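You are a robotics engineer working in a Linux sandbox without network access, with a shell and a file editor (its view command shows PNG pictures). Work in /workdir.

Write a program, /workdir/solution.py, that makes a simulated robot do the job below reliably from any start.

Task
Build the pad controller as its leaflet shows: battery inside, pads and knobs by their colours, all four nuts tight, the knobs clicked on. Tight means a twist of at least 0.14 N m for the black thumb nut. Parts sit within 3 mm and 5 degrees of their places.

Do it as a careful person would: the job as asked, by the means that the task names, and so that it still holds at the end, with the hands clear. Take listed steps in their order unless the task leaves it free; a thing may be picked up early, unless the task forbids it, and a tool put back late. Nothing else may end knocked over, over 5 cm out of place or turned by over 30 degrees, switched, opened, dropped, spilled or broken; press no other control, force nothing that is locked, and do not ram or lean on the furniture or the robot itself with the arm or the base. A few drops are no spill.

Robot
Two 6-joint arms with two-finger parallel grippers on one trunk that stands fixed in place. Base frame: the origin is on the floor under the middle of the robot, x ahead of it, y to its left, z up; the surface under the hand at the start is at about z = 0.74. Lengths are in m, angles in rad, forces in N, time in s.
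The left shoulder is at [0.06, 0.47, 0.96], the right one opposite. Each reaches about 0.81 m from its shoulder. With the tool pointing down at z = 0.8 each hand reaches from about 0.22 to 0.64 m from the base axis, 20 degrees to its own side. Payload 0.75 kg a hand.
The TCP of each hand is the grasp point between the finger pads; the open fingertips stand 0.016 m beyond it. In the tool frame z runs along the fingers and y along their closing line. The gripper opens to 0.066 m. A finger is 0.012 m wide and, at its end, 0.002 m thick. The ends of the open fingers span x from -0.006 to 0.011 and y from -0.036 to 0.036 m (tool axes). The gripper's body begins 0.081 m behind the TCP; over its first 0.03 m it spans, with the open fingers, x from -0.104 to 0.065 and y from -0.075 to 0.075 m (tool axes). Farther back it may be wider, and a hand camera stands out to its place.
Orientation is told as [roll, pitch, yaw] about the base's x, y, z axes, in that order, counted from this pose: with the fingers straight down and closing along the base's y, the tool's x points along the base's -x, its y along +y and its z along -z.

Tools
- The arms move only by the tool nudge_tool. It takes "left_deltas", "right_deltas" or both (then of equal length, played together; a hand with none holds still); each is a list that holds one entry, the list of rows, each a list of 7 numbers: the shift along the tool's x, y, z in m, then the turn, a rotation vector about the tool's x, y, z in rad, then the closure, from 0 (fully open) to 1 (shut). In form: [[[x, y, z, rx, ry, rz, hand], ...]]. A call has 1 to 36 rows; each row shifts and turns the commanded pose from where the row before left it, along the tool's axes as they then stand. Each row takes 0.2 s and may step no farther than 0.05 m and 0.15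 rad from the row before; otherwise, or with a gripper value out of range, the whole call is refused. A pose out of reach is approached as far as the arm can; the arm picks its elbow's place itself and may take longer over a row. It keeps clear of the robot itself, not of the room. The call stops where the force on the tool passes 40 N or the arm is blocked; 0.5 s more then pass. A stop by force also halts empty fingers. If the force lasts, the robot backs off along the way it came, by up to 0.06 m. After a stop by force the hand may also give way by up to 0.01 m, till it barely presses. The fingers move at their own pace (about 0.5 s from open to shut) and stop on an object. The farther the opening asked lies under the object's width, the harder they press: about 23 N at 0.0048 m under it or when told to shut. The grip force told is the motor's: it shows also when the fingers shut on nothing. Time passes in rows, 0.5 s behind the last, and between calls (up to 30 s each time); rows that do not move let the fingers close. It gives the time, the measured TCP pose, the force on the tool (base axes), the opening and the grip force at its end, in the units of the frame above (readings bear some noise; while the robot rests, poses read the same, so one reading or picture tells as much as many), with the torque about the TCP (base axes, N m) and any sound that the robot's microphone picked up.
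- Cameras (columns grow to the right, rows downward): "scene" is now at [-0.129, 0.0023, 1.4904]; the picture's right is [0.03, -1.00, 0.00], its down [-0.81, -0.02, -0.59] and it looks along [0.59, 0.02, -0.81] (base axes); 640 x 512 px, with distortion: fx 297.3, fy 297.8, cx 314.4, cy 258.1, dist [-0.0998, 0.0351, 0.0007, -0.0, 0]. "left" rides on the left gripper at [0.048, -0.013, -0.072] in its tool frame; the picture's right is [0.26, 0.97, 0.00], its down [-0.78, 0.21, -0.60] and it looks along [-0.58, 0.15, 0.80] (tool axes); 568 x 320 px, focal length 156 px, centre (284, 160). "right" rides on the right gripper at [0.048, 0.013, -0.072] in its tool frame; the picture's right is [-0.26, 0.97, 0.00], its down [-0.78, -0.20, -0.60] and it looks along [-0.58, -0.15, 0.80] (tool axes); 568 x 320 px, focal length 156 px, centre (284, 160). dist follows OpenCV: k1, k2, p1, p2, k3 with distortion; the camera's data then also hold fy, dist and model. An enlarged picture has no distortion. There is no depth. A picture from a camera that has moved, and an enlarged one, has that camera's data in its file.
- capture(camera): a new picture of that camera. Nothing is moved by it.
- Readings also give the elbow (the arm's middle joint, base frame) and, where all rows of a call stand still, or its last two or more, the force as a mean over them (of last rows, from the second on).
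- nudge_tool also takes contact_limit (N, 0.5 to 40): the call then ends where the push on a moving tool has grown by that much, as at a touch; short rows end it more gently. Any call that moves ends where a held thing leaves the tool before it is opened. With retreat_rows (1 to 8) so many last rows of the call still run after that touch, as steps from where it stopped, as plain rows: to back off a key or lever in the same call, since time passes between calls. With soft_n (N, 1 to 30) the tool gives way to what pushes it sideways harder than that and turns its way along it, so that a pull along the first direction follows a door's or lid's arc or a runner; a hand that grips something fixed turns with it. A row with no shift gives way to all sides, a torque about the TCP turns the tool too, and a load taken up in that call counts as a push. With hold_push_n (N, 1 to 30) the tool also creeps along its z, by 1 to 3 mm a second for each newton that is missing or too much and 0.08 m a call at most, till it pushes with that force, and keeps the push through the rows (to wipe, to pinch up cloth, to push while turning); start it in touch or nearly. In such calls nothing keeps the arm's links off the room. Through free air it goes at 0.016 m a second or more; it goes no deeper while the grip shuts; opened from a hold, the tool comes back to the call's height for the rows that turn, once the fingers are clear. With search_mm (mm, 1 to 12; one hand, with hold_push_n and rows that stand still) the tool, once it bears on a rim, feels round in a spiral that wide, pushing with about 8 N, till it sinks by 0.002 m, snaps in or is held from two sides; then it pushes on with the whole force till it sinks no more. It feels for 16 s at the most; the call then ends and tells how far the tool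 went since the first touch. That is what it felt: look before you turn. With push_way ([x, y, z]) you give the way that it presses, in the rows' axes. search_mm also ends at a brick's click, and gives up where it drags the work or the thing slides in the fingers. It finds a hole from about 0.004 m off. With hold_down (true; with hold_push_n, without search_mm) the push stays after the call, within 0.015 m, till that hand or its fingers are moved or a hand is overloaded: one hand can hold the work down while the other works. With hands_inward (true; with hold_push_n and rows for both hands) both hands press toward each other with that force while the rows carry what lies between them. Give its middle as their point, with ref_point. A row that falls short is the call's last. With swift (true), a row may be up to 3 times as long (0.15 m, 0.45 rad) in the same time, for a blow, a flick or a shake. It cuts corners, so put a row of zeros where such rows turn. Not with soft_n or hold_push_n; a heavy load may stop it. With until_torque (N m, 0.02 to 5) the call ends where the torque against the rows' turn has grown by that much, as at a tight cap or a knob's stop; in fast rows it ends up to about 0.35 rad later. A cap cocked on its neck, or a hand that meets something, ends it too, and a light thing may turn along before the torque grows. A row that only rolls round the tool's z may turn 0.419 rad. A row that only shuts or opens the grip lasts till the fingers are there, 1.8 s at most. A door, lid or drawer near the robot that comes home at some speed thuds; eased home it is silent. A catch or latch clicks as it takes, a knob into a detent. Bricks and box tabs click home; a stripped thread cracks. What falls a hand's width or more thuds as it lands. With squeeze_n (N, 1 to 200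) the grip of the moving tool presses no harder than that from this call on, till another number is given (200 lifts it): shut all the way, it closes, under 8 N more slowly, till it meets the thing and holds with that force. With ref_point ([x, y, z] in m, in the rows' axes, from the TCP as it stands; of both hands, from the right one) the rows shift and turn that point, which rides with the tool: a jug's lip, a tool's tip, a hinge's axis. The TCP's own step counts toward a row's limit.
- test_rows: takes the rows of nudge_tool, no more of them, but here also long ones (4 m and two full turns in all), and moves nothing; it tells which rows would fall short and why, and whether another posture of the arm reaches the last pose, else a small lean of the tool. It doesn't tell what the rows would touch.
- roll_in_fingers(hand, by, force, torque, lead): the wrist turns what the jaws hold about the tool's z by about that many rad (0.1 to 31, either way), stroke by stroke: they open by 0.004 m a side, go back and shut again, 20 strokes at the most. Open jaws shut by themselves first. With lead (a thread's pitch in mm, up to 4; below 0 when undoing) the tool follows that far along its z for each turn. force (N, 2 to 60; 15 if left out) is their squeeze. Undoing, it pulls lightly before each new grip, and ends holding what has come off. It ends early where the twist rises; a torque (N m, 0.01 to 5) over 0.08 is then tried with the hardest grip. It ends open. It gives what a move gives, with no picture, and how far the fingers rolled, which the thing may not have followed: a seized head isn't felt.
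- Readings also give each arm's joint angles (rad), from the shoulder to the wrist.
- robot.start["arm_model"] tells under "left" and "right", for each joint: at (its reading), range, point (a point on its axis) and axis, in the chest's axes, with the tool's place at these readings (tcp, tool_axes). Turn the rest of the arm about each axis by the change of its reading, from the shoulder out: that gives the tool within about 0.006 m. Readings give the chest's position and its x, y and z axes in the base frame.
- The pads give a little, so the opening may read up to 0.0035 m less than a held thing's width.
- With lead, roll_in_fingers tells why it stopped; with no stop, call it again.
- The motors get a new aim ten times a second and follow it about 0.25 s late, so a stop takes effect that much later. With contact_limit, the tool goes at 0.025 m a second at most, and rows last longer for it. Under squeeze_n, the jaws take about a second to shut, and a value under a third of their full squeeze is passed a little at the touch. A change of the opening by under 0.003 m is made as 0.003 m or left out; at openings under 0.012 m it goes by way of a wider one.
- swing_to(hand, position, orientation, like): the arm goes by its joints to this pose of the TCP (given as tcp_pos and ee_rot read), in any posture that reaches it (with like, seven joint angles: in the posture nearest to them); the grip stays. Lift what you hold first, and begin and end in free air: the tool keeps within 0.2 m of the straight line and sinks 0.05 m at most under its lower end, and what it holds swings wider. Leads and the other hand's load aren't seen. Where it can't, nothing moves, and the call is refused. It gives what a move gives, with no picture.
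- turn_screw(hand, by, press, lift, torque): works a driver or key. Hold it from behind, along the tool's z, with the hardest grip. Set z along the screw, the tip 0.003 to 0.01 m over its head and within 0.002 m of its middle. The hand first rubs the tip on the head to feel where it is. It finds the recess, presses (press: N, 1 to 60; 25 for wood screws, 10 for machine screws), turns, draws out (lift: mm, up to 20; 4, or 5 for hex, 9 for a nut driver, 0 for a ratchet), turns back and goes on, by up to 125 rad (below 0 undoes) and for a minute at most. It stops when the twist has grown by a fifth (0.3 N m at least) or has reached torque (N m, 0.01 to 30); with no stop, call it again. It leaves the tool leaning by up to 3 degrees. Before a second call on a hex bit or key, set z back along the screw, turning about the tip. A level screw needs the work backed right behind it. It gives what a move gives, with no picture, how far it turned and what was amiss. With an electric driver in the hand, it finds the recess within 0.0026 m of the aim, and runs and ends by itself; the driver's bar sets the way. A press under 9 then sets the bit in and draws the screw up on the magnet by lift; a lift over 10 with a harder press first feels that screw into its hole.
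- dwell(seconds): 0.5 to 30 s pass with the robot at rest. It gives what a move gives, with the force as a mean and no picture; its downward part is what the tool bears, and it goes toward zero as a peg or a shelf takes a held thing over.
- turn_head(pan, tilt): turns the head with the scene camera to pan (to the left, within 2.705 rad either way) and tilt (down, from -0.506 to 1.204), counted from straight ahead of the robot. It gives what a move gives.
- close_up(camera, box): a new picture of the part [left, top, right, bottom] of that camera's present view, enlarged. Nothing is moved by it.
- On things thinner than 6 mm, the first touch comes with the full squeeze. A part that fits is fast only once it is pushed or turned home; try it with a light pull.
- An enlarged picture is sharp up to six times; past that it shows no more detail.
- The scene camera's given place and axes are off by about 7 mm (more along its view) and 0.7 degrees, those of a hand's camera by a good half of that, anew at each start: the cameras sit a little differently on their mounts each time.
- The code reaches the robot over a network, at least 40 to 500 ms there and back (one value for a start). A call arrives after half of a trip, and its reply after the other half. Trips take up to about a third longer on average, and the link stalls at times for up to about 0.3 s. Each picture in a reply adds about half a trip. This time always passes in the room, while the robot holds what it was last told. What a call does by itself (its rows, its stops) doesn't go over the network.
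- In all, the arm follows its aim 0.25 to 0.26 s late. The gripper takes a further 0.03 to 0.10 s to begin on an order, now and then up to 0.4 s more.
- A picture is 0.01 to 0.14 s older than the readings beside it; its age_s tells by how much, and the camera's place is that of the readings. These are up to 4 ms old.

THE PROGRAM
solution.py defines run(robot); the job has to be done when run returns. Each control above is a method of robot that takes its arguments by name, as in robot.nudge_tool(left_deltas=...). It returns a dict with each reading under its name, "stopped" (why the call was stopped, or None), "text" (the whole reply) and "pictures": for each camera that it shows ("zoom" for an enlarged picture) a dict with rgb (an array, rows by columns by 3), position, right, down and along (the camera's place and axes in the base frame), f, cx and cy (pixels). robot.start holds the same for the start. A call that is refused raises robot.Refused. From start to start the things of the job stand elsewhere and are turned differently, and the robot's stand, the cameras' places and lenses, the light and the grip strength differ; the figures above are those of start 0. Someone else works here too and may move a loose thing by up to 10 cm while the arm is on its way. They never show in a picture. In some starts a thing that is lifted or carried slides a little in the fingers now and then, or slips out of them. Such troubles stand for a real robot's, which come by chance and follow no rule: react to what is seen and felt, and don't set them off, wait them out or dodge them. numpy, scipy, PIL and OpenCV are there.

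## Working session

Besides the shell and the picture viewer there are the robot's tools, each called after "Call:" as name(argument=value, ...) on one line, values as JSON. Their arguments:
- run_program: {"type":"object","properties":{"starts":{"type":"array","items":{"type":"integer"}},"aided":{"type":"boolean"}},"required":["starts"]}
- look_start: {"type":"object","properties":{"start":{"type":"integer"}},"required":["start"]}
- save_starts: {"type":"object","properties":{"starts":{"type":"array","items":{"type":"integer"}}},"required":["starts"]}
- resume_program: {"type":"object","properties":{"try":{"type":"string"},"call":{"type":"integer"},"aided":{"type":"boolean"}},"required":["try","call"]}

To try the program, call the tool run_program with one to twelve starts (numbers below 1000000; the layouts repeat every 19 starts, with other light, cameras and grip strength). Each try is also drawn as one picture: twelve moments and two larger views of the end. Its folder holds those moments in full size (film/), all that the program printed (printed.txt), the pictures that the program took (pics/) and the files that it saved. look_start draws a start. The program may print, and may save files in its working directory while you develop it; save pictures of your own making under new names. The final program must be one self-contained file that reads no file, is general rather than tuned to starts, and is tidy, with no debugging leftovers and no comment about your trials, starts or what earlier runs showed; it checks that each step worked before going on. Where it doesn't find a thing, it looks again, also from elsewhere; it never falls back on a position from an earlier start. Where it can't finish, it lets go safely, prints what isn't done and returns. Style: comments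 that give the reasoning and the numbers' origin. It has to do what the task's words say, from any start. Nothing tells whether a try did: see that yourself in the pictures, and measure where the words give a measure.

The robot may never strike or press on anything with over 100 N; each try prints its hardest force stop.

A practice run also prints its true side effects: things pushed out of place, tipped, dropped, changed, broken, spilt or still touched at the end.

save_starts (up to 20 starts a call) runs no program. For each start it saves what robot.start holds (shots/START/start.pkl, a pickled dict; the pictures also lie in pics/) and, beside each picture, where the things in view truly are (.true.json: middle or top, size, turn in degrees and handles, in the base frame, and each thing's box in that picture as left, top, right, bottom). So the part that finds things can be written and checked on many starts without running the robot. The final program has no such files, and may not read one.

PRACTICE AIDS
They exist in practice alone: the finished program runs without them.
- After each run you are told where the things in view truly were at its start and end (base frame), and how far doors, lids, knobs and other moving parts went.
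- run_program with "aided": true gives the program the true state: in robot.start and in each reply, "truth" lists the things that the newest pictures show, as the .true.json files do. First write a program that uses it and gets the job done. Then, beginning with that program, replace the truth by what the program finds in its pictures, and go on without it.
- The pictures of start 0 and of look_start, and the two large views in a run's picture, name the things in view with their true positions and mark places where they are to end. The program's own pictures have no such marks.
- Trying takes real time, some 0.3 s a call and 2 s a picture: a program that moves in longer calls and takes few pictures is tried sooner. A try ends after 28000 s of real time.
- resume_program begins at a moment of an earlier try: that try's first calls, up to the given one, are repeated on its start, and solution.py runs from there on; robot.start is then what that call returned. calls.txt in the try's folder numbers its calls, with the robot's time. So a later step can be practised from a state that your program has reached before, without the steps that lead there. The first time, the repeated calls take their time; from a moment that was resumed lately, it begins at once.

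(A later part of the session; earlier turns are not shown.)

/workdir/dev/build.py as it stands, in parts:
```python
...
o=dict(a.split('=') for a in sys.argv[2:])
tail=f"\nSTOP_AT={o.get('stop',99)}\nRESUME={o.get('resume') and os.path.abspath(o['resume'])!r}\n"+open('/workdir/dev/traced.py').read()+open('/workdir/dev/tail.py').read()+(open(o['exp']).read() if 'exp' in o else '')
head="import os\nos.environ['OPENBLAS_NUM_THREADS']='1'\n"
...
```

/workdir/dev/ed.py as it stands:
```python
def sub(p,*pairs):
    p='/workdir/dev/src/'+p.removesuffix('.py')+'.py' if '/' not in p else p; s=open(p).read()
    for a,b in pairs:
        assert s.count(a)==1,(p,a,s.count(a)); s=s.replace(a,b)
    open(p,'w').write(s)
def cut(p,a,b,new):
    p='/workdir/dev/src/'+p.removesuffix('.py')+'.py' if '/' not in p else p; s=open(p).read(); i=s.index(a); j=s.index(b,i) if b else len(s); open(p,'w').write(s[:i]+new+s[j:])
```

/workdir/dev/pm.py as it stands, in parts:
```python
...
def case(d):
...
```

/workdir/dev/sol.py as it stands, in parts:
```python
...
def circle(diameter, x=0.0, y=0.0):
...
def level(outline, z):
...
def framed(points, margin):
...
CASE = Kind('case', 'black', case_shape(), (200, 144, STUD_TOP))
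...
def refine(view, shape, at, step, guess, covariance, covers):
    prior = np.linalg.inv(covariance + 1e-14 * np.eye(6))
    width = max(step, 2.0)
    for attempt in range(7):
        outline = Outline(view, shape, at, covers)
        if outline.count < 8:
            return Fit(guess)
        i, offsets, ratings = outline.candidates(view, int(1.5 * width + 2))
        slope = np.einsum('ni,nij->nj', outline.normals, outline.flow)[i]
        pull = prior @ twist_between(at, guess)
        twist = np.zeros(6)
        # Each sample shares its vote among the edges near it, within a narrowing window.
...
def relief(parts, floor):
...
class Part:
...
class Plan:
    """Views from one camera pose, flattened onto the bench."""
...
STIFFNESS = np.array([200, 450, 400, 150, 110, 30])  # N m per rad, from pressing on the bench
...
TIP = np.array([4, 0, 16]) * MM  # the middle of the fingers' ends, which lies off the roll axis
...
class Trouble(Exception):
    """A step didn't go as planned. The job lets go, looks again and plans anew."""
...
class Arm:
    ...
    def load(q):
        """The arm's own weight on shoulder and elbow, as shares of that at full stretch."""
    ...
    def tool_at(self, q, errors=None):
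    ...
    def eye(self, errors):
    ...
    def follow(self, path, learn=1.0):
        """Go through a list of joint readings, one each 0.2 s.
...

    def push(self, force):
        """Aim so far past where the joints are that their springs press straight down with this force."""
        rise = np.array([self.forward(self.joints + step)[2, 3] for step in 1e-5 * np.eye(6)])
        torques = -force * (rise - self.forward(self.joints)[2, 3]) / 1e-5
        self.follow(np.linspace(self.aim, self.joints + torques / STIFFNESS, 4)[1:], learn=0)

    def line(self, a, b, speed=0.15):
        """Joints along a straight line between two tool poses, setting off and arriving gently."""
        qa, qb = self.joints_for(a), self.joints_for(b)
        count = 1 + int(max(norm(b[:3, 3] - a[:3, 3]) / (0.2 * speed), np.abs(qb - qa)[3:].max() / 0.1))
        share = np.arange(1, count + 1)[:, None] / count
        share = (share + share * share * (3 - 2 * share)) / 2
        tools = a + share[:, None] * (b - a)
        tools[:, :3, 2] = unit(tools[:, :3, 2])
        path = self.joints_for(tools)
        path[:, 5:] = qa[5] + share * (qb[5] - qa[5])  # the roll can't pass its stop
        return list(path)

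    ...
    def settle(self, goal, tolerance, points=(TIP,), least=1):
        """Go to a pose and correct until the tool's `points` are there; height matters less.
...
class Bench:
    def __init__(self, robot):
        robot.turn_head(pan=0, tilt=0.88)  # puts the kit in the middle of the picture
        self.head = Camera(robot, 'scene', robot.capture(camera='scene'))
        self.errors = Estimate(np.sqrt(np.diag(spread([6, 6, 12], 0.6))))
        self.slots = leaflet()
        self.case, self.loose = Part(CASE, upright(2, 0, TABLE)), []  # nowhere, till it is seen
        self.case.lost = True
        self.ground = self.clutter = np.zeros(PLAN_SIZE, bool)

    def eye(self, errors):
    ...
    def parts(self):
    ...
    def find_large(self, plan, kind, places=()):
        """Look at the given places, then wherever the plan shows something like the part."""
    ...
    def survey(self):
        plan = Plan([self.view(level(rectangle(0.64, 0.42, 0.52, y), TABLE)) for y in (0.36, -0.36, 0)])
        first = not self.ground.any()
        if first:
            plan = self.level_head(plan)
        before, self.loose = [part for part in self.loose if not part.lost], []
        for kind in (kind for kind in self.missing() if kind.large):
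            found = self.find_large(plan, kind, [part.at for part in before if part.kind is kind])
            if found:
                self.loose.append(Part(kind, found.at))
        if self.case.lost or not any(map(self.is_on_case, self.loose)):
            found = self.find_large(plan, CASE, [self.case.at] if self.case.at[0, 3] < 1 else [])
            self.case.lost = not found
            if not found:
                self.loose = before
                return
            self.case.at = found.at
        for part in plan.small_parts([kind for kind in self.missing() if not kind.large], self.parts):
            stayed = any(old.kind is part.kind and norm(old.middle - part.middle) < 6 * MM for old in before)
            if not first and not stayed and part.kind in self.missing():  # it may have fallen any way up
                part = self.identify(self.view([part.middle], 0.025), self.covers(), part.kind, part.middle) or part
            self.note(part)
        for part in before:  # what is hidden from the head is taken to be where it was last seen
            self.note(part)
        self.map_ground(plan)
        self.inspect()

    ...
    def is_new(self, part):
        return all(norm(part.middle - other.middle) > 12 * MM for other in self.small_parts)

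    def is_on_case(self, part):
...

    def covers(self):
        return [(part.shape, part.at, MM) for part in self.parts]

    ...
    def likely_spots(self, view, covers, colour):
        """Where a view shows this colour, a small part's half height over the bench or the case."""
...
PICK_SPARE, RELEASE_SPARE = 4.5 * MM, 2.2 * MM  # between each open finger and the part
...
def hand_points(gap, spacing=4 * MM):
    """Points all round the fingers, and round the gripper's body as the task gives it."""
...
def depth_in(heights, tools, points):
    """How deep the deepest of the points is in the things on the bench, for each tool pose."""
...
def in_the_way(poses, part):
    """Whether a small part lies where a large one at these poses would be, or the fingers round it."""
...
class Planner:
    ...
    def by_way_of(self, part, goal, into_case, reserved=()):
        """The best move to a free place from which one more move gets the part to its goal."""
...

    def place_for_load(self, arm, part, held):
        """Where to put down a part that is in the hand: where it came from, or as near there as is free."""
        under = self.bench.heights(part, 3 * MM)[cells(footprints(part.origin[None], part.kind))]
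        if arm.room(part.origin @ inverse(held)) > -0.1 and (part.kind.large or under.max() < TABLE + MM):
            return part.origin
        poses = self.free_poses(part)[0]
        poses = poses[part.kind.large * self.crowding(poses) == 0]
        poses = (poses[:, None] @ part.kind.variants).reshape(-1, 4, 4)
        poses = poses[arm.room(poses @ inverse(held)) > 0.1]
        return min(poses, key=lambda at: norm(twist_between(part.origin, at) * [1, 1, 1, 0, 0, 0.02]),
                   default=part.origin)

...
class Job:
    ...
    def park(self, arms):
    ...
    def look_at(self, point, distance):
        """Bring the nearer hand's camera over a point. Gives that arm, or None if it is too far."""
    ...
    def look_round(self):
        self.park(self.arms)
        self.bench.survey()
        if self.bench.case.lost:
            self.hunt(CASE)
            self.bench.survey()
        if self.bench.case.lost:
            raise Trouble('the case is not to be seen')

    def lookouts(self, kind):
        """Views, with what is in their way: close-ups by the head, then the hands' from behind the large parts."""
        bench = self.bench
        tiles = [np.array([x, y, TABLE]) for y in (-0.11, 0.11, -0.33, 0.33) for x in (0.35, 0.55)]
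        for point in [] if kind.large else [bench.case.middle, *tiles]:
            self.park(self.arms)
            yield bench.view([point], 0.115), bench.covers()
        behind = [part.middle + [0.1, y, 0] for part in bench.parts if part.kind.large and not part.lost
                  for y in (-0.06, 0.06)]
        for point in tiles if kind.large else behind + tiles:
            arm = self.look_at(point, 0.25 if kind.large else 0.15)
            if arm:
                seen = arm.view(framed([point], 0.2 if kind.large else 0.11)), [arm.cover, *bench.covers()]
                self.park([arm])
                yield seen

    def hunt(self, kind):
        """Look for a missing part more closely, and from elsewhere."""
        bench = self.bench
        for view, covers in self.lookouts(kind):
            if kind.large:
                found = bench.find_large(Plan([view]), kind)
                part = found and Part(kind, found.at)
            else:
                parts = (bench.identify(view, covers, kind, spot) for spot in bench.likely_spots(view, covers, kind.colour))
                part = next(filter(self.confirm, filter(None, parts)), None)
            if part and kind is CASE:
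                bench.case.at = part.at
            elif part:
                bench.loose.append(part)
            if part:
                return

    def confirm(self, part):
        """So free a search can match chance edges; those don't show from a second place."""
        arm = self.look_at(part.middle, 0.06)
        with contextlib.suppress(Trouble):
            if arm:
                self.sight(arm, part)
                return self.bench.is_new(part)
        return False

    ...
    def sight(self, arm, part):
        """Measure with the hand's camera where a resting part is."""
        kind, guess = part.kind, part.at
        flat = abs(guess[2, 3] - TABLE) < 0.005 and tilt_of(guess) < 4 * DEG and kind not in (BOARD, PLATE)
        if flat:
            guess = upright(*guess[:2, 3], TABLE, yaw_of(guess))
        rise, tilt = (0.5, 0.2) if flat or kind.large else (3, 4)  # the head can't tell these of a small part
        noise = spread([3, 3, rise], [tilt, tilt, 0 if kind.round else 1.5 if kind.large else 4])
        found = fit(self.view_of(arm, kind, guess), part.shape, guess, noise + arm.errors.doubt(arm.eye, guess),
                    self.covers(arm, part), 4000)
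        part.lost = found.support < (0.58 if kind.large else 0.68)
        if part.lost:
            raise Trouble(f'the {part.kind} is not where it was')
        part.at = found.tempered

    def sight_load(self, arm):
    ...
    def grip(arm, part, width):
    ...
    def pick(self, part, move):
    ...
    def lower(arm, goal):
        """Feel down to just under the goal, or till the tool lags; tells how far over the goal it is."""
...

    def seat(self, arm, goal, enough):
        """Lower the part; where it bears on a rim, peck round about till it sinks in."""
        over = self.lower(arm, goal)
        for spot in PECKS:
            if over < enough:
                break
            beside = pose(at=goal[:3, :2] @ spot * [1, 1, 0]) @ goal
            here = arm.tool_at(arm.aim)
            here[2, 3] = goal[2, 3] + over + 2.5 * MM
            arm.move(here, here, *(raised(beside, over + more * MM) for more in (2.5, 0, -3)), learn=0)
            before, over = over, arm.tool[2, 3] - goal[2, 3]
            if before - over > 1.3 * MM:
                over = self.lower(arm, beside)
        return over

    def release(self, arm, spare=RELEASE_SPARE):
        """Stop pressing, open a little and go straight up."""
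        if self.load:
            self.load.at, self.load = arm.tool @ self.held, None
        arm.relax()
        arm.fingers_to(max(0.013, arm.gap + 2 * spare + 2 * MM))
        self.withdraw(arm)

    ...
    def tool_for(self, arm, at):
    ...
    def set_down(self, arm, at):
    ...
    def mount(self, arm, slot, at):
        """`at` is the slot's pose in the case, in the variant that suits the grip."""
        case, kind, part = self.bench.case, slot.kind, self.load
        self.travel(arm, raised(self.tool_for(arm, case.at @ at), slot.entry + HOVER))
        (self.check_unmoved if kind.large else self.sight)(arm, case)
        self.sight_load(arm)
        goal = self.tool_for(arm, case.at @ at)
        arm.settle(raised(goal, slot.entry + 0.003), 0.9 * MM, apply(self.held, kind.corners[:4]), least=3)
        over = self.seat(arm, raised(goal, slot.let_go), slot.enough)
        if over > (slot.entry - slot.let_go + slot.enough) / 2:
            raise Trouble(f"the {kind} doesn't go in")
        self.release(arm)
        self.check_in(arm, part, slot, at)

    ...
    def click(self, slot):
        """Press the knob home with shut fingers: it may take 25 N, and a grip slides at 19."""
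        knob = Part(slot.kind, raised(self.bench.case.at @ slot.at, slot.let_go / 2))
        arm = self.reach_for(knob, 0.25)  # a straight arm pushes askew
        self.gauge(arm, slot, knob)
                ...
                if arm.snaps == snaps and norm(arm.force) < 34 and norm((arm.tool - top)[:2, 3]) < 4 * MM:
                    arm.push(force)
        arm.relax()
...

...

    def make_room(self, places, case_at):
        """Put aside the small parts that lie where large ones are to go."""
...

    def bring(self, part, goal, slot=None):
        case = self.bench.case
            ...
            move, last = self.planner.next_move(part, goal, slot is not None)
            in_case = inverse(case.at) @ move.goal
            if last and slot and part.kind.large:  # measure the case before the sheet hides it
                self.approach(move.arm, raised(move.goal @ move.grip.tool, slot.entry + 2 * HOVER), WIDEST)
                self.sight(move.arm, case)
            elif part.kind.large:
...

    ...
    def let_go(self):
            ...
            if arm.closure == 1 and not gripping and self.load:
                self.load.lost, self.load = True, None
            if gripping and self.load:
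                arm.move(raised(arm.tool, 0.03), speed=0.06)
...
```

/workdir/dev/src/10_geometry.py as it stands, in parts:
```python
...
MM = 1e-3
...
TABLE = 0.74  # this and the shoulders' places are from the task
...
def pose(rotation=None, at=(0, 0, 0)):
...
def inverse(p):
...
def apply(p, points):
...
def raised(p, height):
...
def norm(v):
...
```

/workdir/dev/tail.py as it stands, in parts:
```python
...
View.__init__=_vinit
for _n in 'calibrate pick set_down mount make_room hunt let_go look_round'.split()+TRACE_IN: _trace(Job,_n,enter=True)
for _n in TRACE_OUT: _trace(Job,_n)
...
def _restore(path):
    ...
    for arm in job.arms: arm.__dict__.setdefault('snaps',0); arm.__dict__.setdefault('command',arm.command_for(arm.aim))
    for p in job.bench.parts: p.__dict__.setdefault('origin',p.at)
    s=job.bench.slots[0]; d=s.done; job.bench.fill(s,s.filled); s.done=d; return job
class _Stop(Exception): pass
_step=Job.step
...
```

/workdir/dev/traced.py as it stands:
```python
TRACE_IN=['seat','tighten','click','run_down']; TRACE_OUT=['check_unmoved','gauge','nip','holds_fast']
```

```bash
cd /workdir && cat > /tmp/e.py <<'E'
import sys; sys.path.insert(0,'/workdir/dev')
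from ed import *
cut('60_arm','    def push(self','    def line(','''    def push(self, force, touch):
        """Aim so far past the joints' readings at the touch that their springs press straight down with this force."""
        heights = np.array([apply(self.tool_at(touch + step), TIP)[2] for step in 1e-5 * np.eye(7, 6)])
        torques = -force * (heights[:6] - heights[6]) / 1e-5
        self.follow(np.linspace(self.aim, touch + torques / STIFFNESS, 4)[1:], learn=0)

''')
sub('70_bench',
('''        self.ground = self.clutter =''','''        self.last_seen = {}  # by kind, where a part went missing
        self.ground = self.clutter ='''),
('''        before, self.loose = [part''','''        self.last_seen.update({part.kind.proper: part.middle for part in self.loose if part.lost})
        before, self.loose = [part'''),
('''        return all(norm(part.middle - other.middle) > 12 * MM for other in self.small_parts)
''','''        """What seems to lie on top of a part of its own colour is that part."""
        return all(norm((part.middle - other.middle) * [1, 1, other.kind.colour != part.kind.colour]) > 12 * MM
                   for other in self.small_parts)
'''))
sub('75_planning',
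('''    def place_for_load(''','''    def under_fingers(self, part, move):
        """The small parts on which the fingers would come down."""
        tool, points = move.start @ move.grip.tool, hand_points(move.grip.width + 2 * PICK_SPARE)
        return [other for other in self.bench.loose if other is not part and not other.kind.large
                and depth_in(relief([other], 0), tool, points) > 0]

    def place_for_load('''))
cut('80_job','PECKS =','TIGHT =','''# Where to try a part, in turn; a knob, which has least play, goes on from 0.8 mm off.
PECKS = level(np.vstack([[0, 0], circle(2.4)[[0, 8, 16, 4, 12, 20]], circle(4.6)[[2, 14, 6, 18, 10, 22]]]), 0) * MM
''')
cut('80_job','    def lookouts(','    def covers(','''    def lookouts(self, kind):
        """Views, with what is in their way: close-ups by the head, then the hands' from behind the large parts."""
        bench = self.bench
        last = bench.last_seen.get(kind, bench.case.middle)
        tiles = [np.array([x, y, TABLE]) for y in (-0.11, 0.11, -0.33, 0.33) for x in (0.35, 0.55)]
        tiles.sort(key=lambda point: norm(point - last))
        for point in [] if kind.large else [last, *tiles]:
            self.park(self.arms)
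            yield bench.view([point], 0.115), bench.covers()
        behind = [part.middle + [0.1, y, 0] for part in bench.parts if part.kind.large and not part.lost
                  for y in (-0.06, 0.06)]
        for point in tiles if kind.large else behind + tiles:
            arm = self.look_at(point, 0.25 if kind.large else 0.15)
            if arm:
                seen = arm.view(framed([point], 0.2 if kind.large else 0.11)), [arm.cover, *bench.covers()]
                self.park([arm])
                yield seen

    def sightings(self, kind):
        """What looks like such a part. The likeliest spots of all views come first: the green board has many poor ones."""
        bench, later = self.bench, []
        for view, covers in self.lookouts(kind):
            if kind.large:
                found = bench.find_large(Plan([view]), kind)
                yield found and Part(kind, found.at)
            else:
                spots = bench.likely_spots(view, covers, kind.colour)
                later.append(map(functools.partial(bench.identify, view, covers, kind), spots))
                yield from itertools.islice(later[-1], 4)
        yield from itertools.chain(*later)

    def hunt(self, kind):
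        """Look for a missing part more closely, and from elsewhere."""
        part = next((part for part in self.sightings(kind) if part and (kind.large or self.confirm(part))), None)
        if part and kind is CASE:
            self.bench.case.at = part.at
        elif part:
            self.bench.loose.append(part)

    def confirm(self, part):
        """So free a search can match chance edges; those don't show as well from a second place."""
        arm = self.look_at(part.middle, 0.06)
        with contextlib.suppress(Trouble):
            if arm:
                self.sight(arm, part)
                return part.support > 0.78 and self.bench.is_new(part)
        return False

''')
sub('80_job',
('''            raise Trouble(f'the {part.kind} is not where it was')
        part.at = found.tempered
''','''            raise Trouble(f'the {part.kind} is not where it was')
        part.at, part.support = found.tempered, found.support
'''))
cut('80_job','    def seat(','    def release(','''    def seat(self, arm, slot, goal):
        """Lower the part; where it bears on a rim, lift it and try a little to the side."""
        corners = apply(self.held, slot.kind.corners[:4])
        for spot in PECKS:
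            beside = pose(at=spot) @ goal
            low = raised(beside, slot.let_go)
            arm.settle(raised(beside, slot.entry + 0.003), 0.8 * MM, corners, least=3)
            over = self.lower(arm, low)
            for _ in range(2):
                if over > slot.enough:  # on a bevel it slides in once it is eased
                    arm.move(raised(low, over + 3 * MM), learn=0)
                    over = self.lower(arm, low)
            if over < (slot.entry - slot.let_go + slot.enough) / 2:
                return
            arm.move(raised(low, over + 8 * MM), speed=0.06, learn=0)
        raise Trouble(f"the {slot.kind} doesn't go in")

''')
cut('80_job','''        goal = self.tool_for(arm, case.at @ at)
        arm.settle(raised(goal, slot.entry''','        self.release(arm)\n        self.check_in','''        self.seat(arm, slot, self.tool_for(arm, case.at @ at))
''')
sub('80_job',
('''        with contextlib.suppress(Trouble):
            for force in (10''','''        with contextlib.suppress(Trouble):
            touch = arm.joints
            for force in (10'''),
('arm.push(force)','arm.push(force, touch)'),
('''                self.load.lost, self.load = True, None
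''','''                self.load.at, self.load.lost, self.load = arm.tool @ self.held, True, None
'''),
('''                if self.bench.case.lost:
                    self.look_round()
                self.set_down''','''                if self.bench.case.lost:  # it may now stand where the load came from
                    with contextlib.suppress(Trouble):
                        self.look_round()
                self.set_down'''),
('for attempt in range(7):','for attempt in range(12):'),
('''            in_case = inverse(case.at) @ move.goal
''','''            in_case = inverse(case.at) @ move.goal
            for other in self.planner.under_fingers(part, move):
                self.put_aside(other, goal if part is case else case.at, [move.goal, goal] * part.kind.large)
'''))
cut('80_job','    def make_room(','    def bring(','''    def put_aside(self, part, case_at, reserved):
        """Take a small part to a free spot from which it can later go to its slot."""
        slot = next(slot for slot in self.bench.slots if slot.kind is part.kind.proper and slot.filled is None)
        move = self.planner.by_way_of(part, case_at @ slot.at, False, reserved)
        if not move:
            raise Trouble(f'there is no room to put the {part.kind} aside')
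        self.pick(part, move)
        self.set_down(move.arm, move.goal)

    def make_room(self, places, case_at):
        """Put aside the small parts that lie where large ones are to go."""
        for part in list(self.bench.loose):
            if not part.kind.large and in_the_way(np.array(places), part).any():
                self.put_aside(part, case_at, places)

''')
sub('/workdir/dev/tail.py',("    for p in job.bench.parts: p.__dict__.setdefault('origin',p.at)\n","    for p in job.bench.parts: p.__dict__.setdefault('origin',p.at)\n    job.bench.__dict__.setdefault('last_seen',{})\n"),("mount make_room hunt","mount put_aside hunt"))
E
python /tmp/e.py && head -30 dev/src/10_geometry.py; cat dev/build.py
```

```text
import collections
import contextlib
import itertools

import cv2
import numpy as np

MM = 1e-3
DEG = np.pi / 180
UP = np.array([0.0, 0.0, 1.0])
TABLE = 0.74  # this and the shoulders' places are from the task
SHOULDERS = dict(left=np.array([0.06, 0.47, 0.96]), right=np.array([0.06, -0.47, 0.96]))


# ---------------------------------------------------------------------------------------------
# Poses. A pose is a 4 x 4 matrix; a twist is (shift, rotation vector) in the pose's own axes.
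# ---------------------------------------------------------------------------------------------

def pose(rotation=None, at=(0, 0, 0)):
    result = np.eye(4)
    if rotation is not None:
        result[:3, :3] = rotation
    result[:3, 3] = at
    return result


def rot(vector):
    return cv2.Rodrigues(np.array(vector, float))[0]


"""build.py: dev/sol.py only.  build.py dev [stop=N] [resume=statefile] [exp=file]: traced solution.py.  build.py final"""
import glob,sys,os
src=''.join(open(f).read() for f in sorted(glob.glob('/workdir/dev/src/*.py')))
open('/workdir/dev/sol.py','w').write(src)
o=dict(a.split('=') for a in sys.argv[2:])
tail=f"\nSTOP_AT={o.get('stop',99)}\nRESUME={o.get('resume') and os.path.abspath(o['resume'])!r}\n"+open('/workdir/dev/traced.py').read()+open('/workdir/dev/tail.py').read()+(open(o['exp']).read() if 'exp' in o else '')
head="import os\nos.environ['OPENBLAS_NUM_THREADS']='1'\n"
open('/workdir/dev/soldev.py','w').write(head+src+tail)
if len(sys.argv)>1: open('/workdir/solution.py','w').write(src if sys.argv[1]=='final' else head+src+tail)
compile(src+tail,'s','exec')
```

```bash
cd /workdir && cat > /tmp/e.py <<'E'
import sys; sys.path.insert(0,'/workdir/dev')
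from ed import *
sub('10_geometry',('import itertools\n','import functools\nimport itertools\n'))
sub('80_job',("[move.goal, goal] * part.kind.large)","[move.goal, goal])"))
sub('75_planning',("tool, points) > 0]","tool, points) > 3 * MM]"))
E
python /tmp/e.py && python dev/build.py dev; du -sh runs; df -h /workdir | tail -1
```

```text
4.2G	runs
/dev/vda        252G  5.7G   76G   7% /
```

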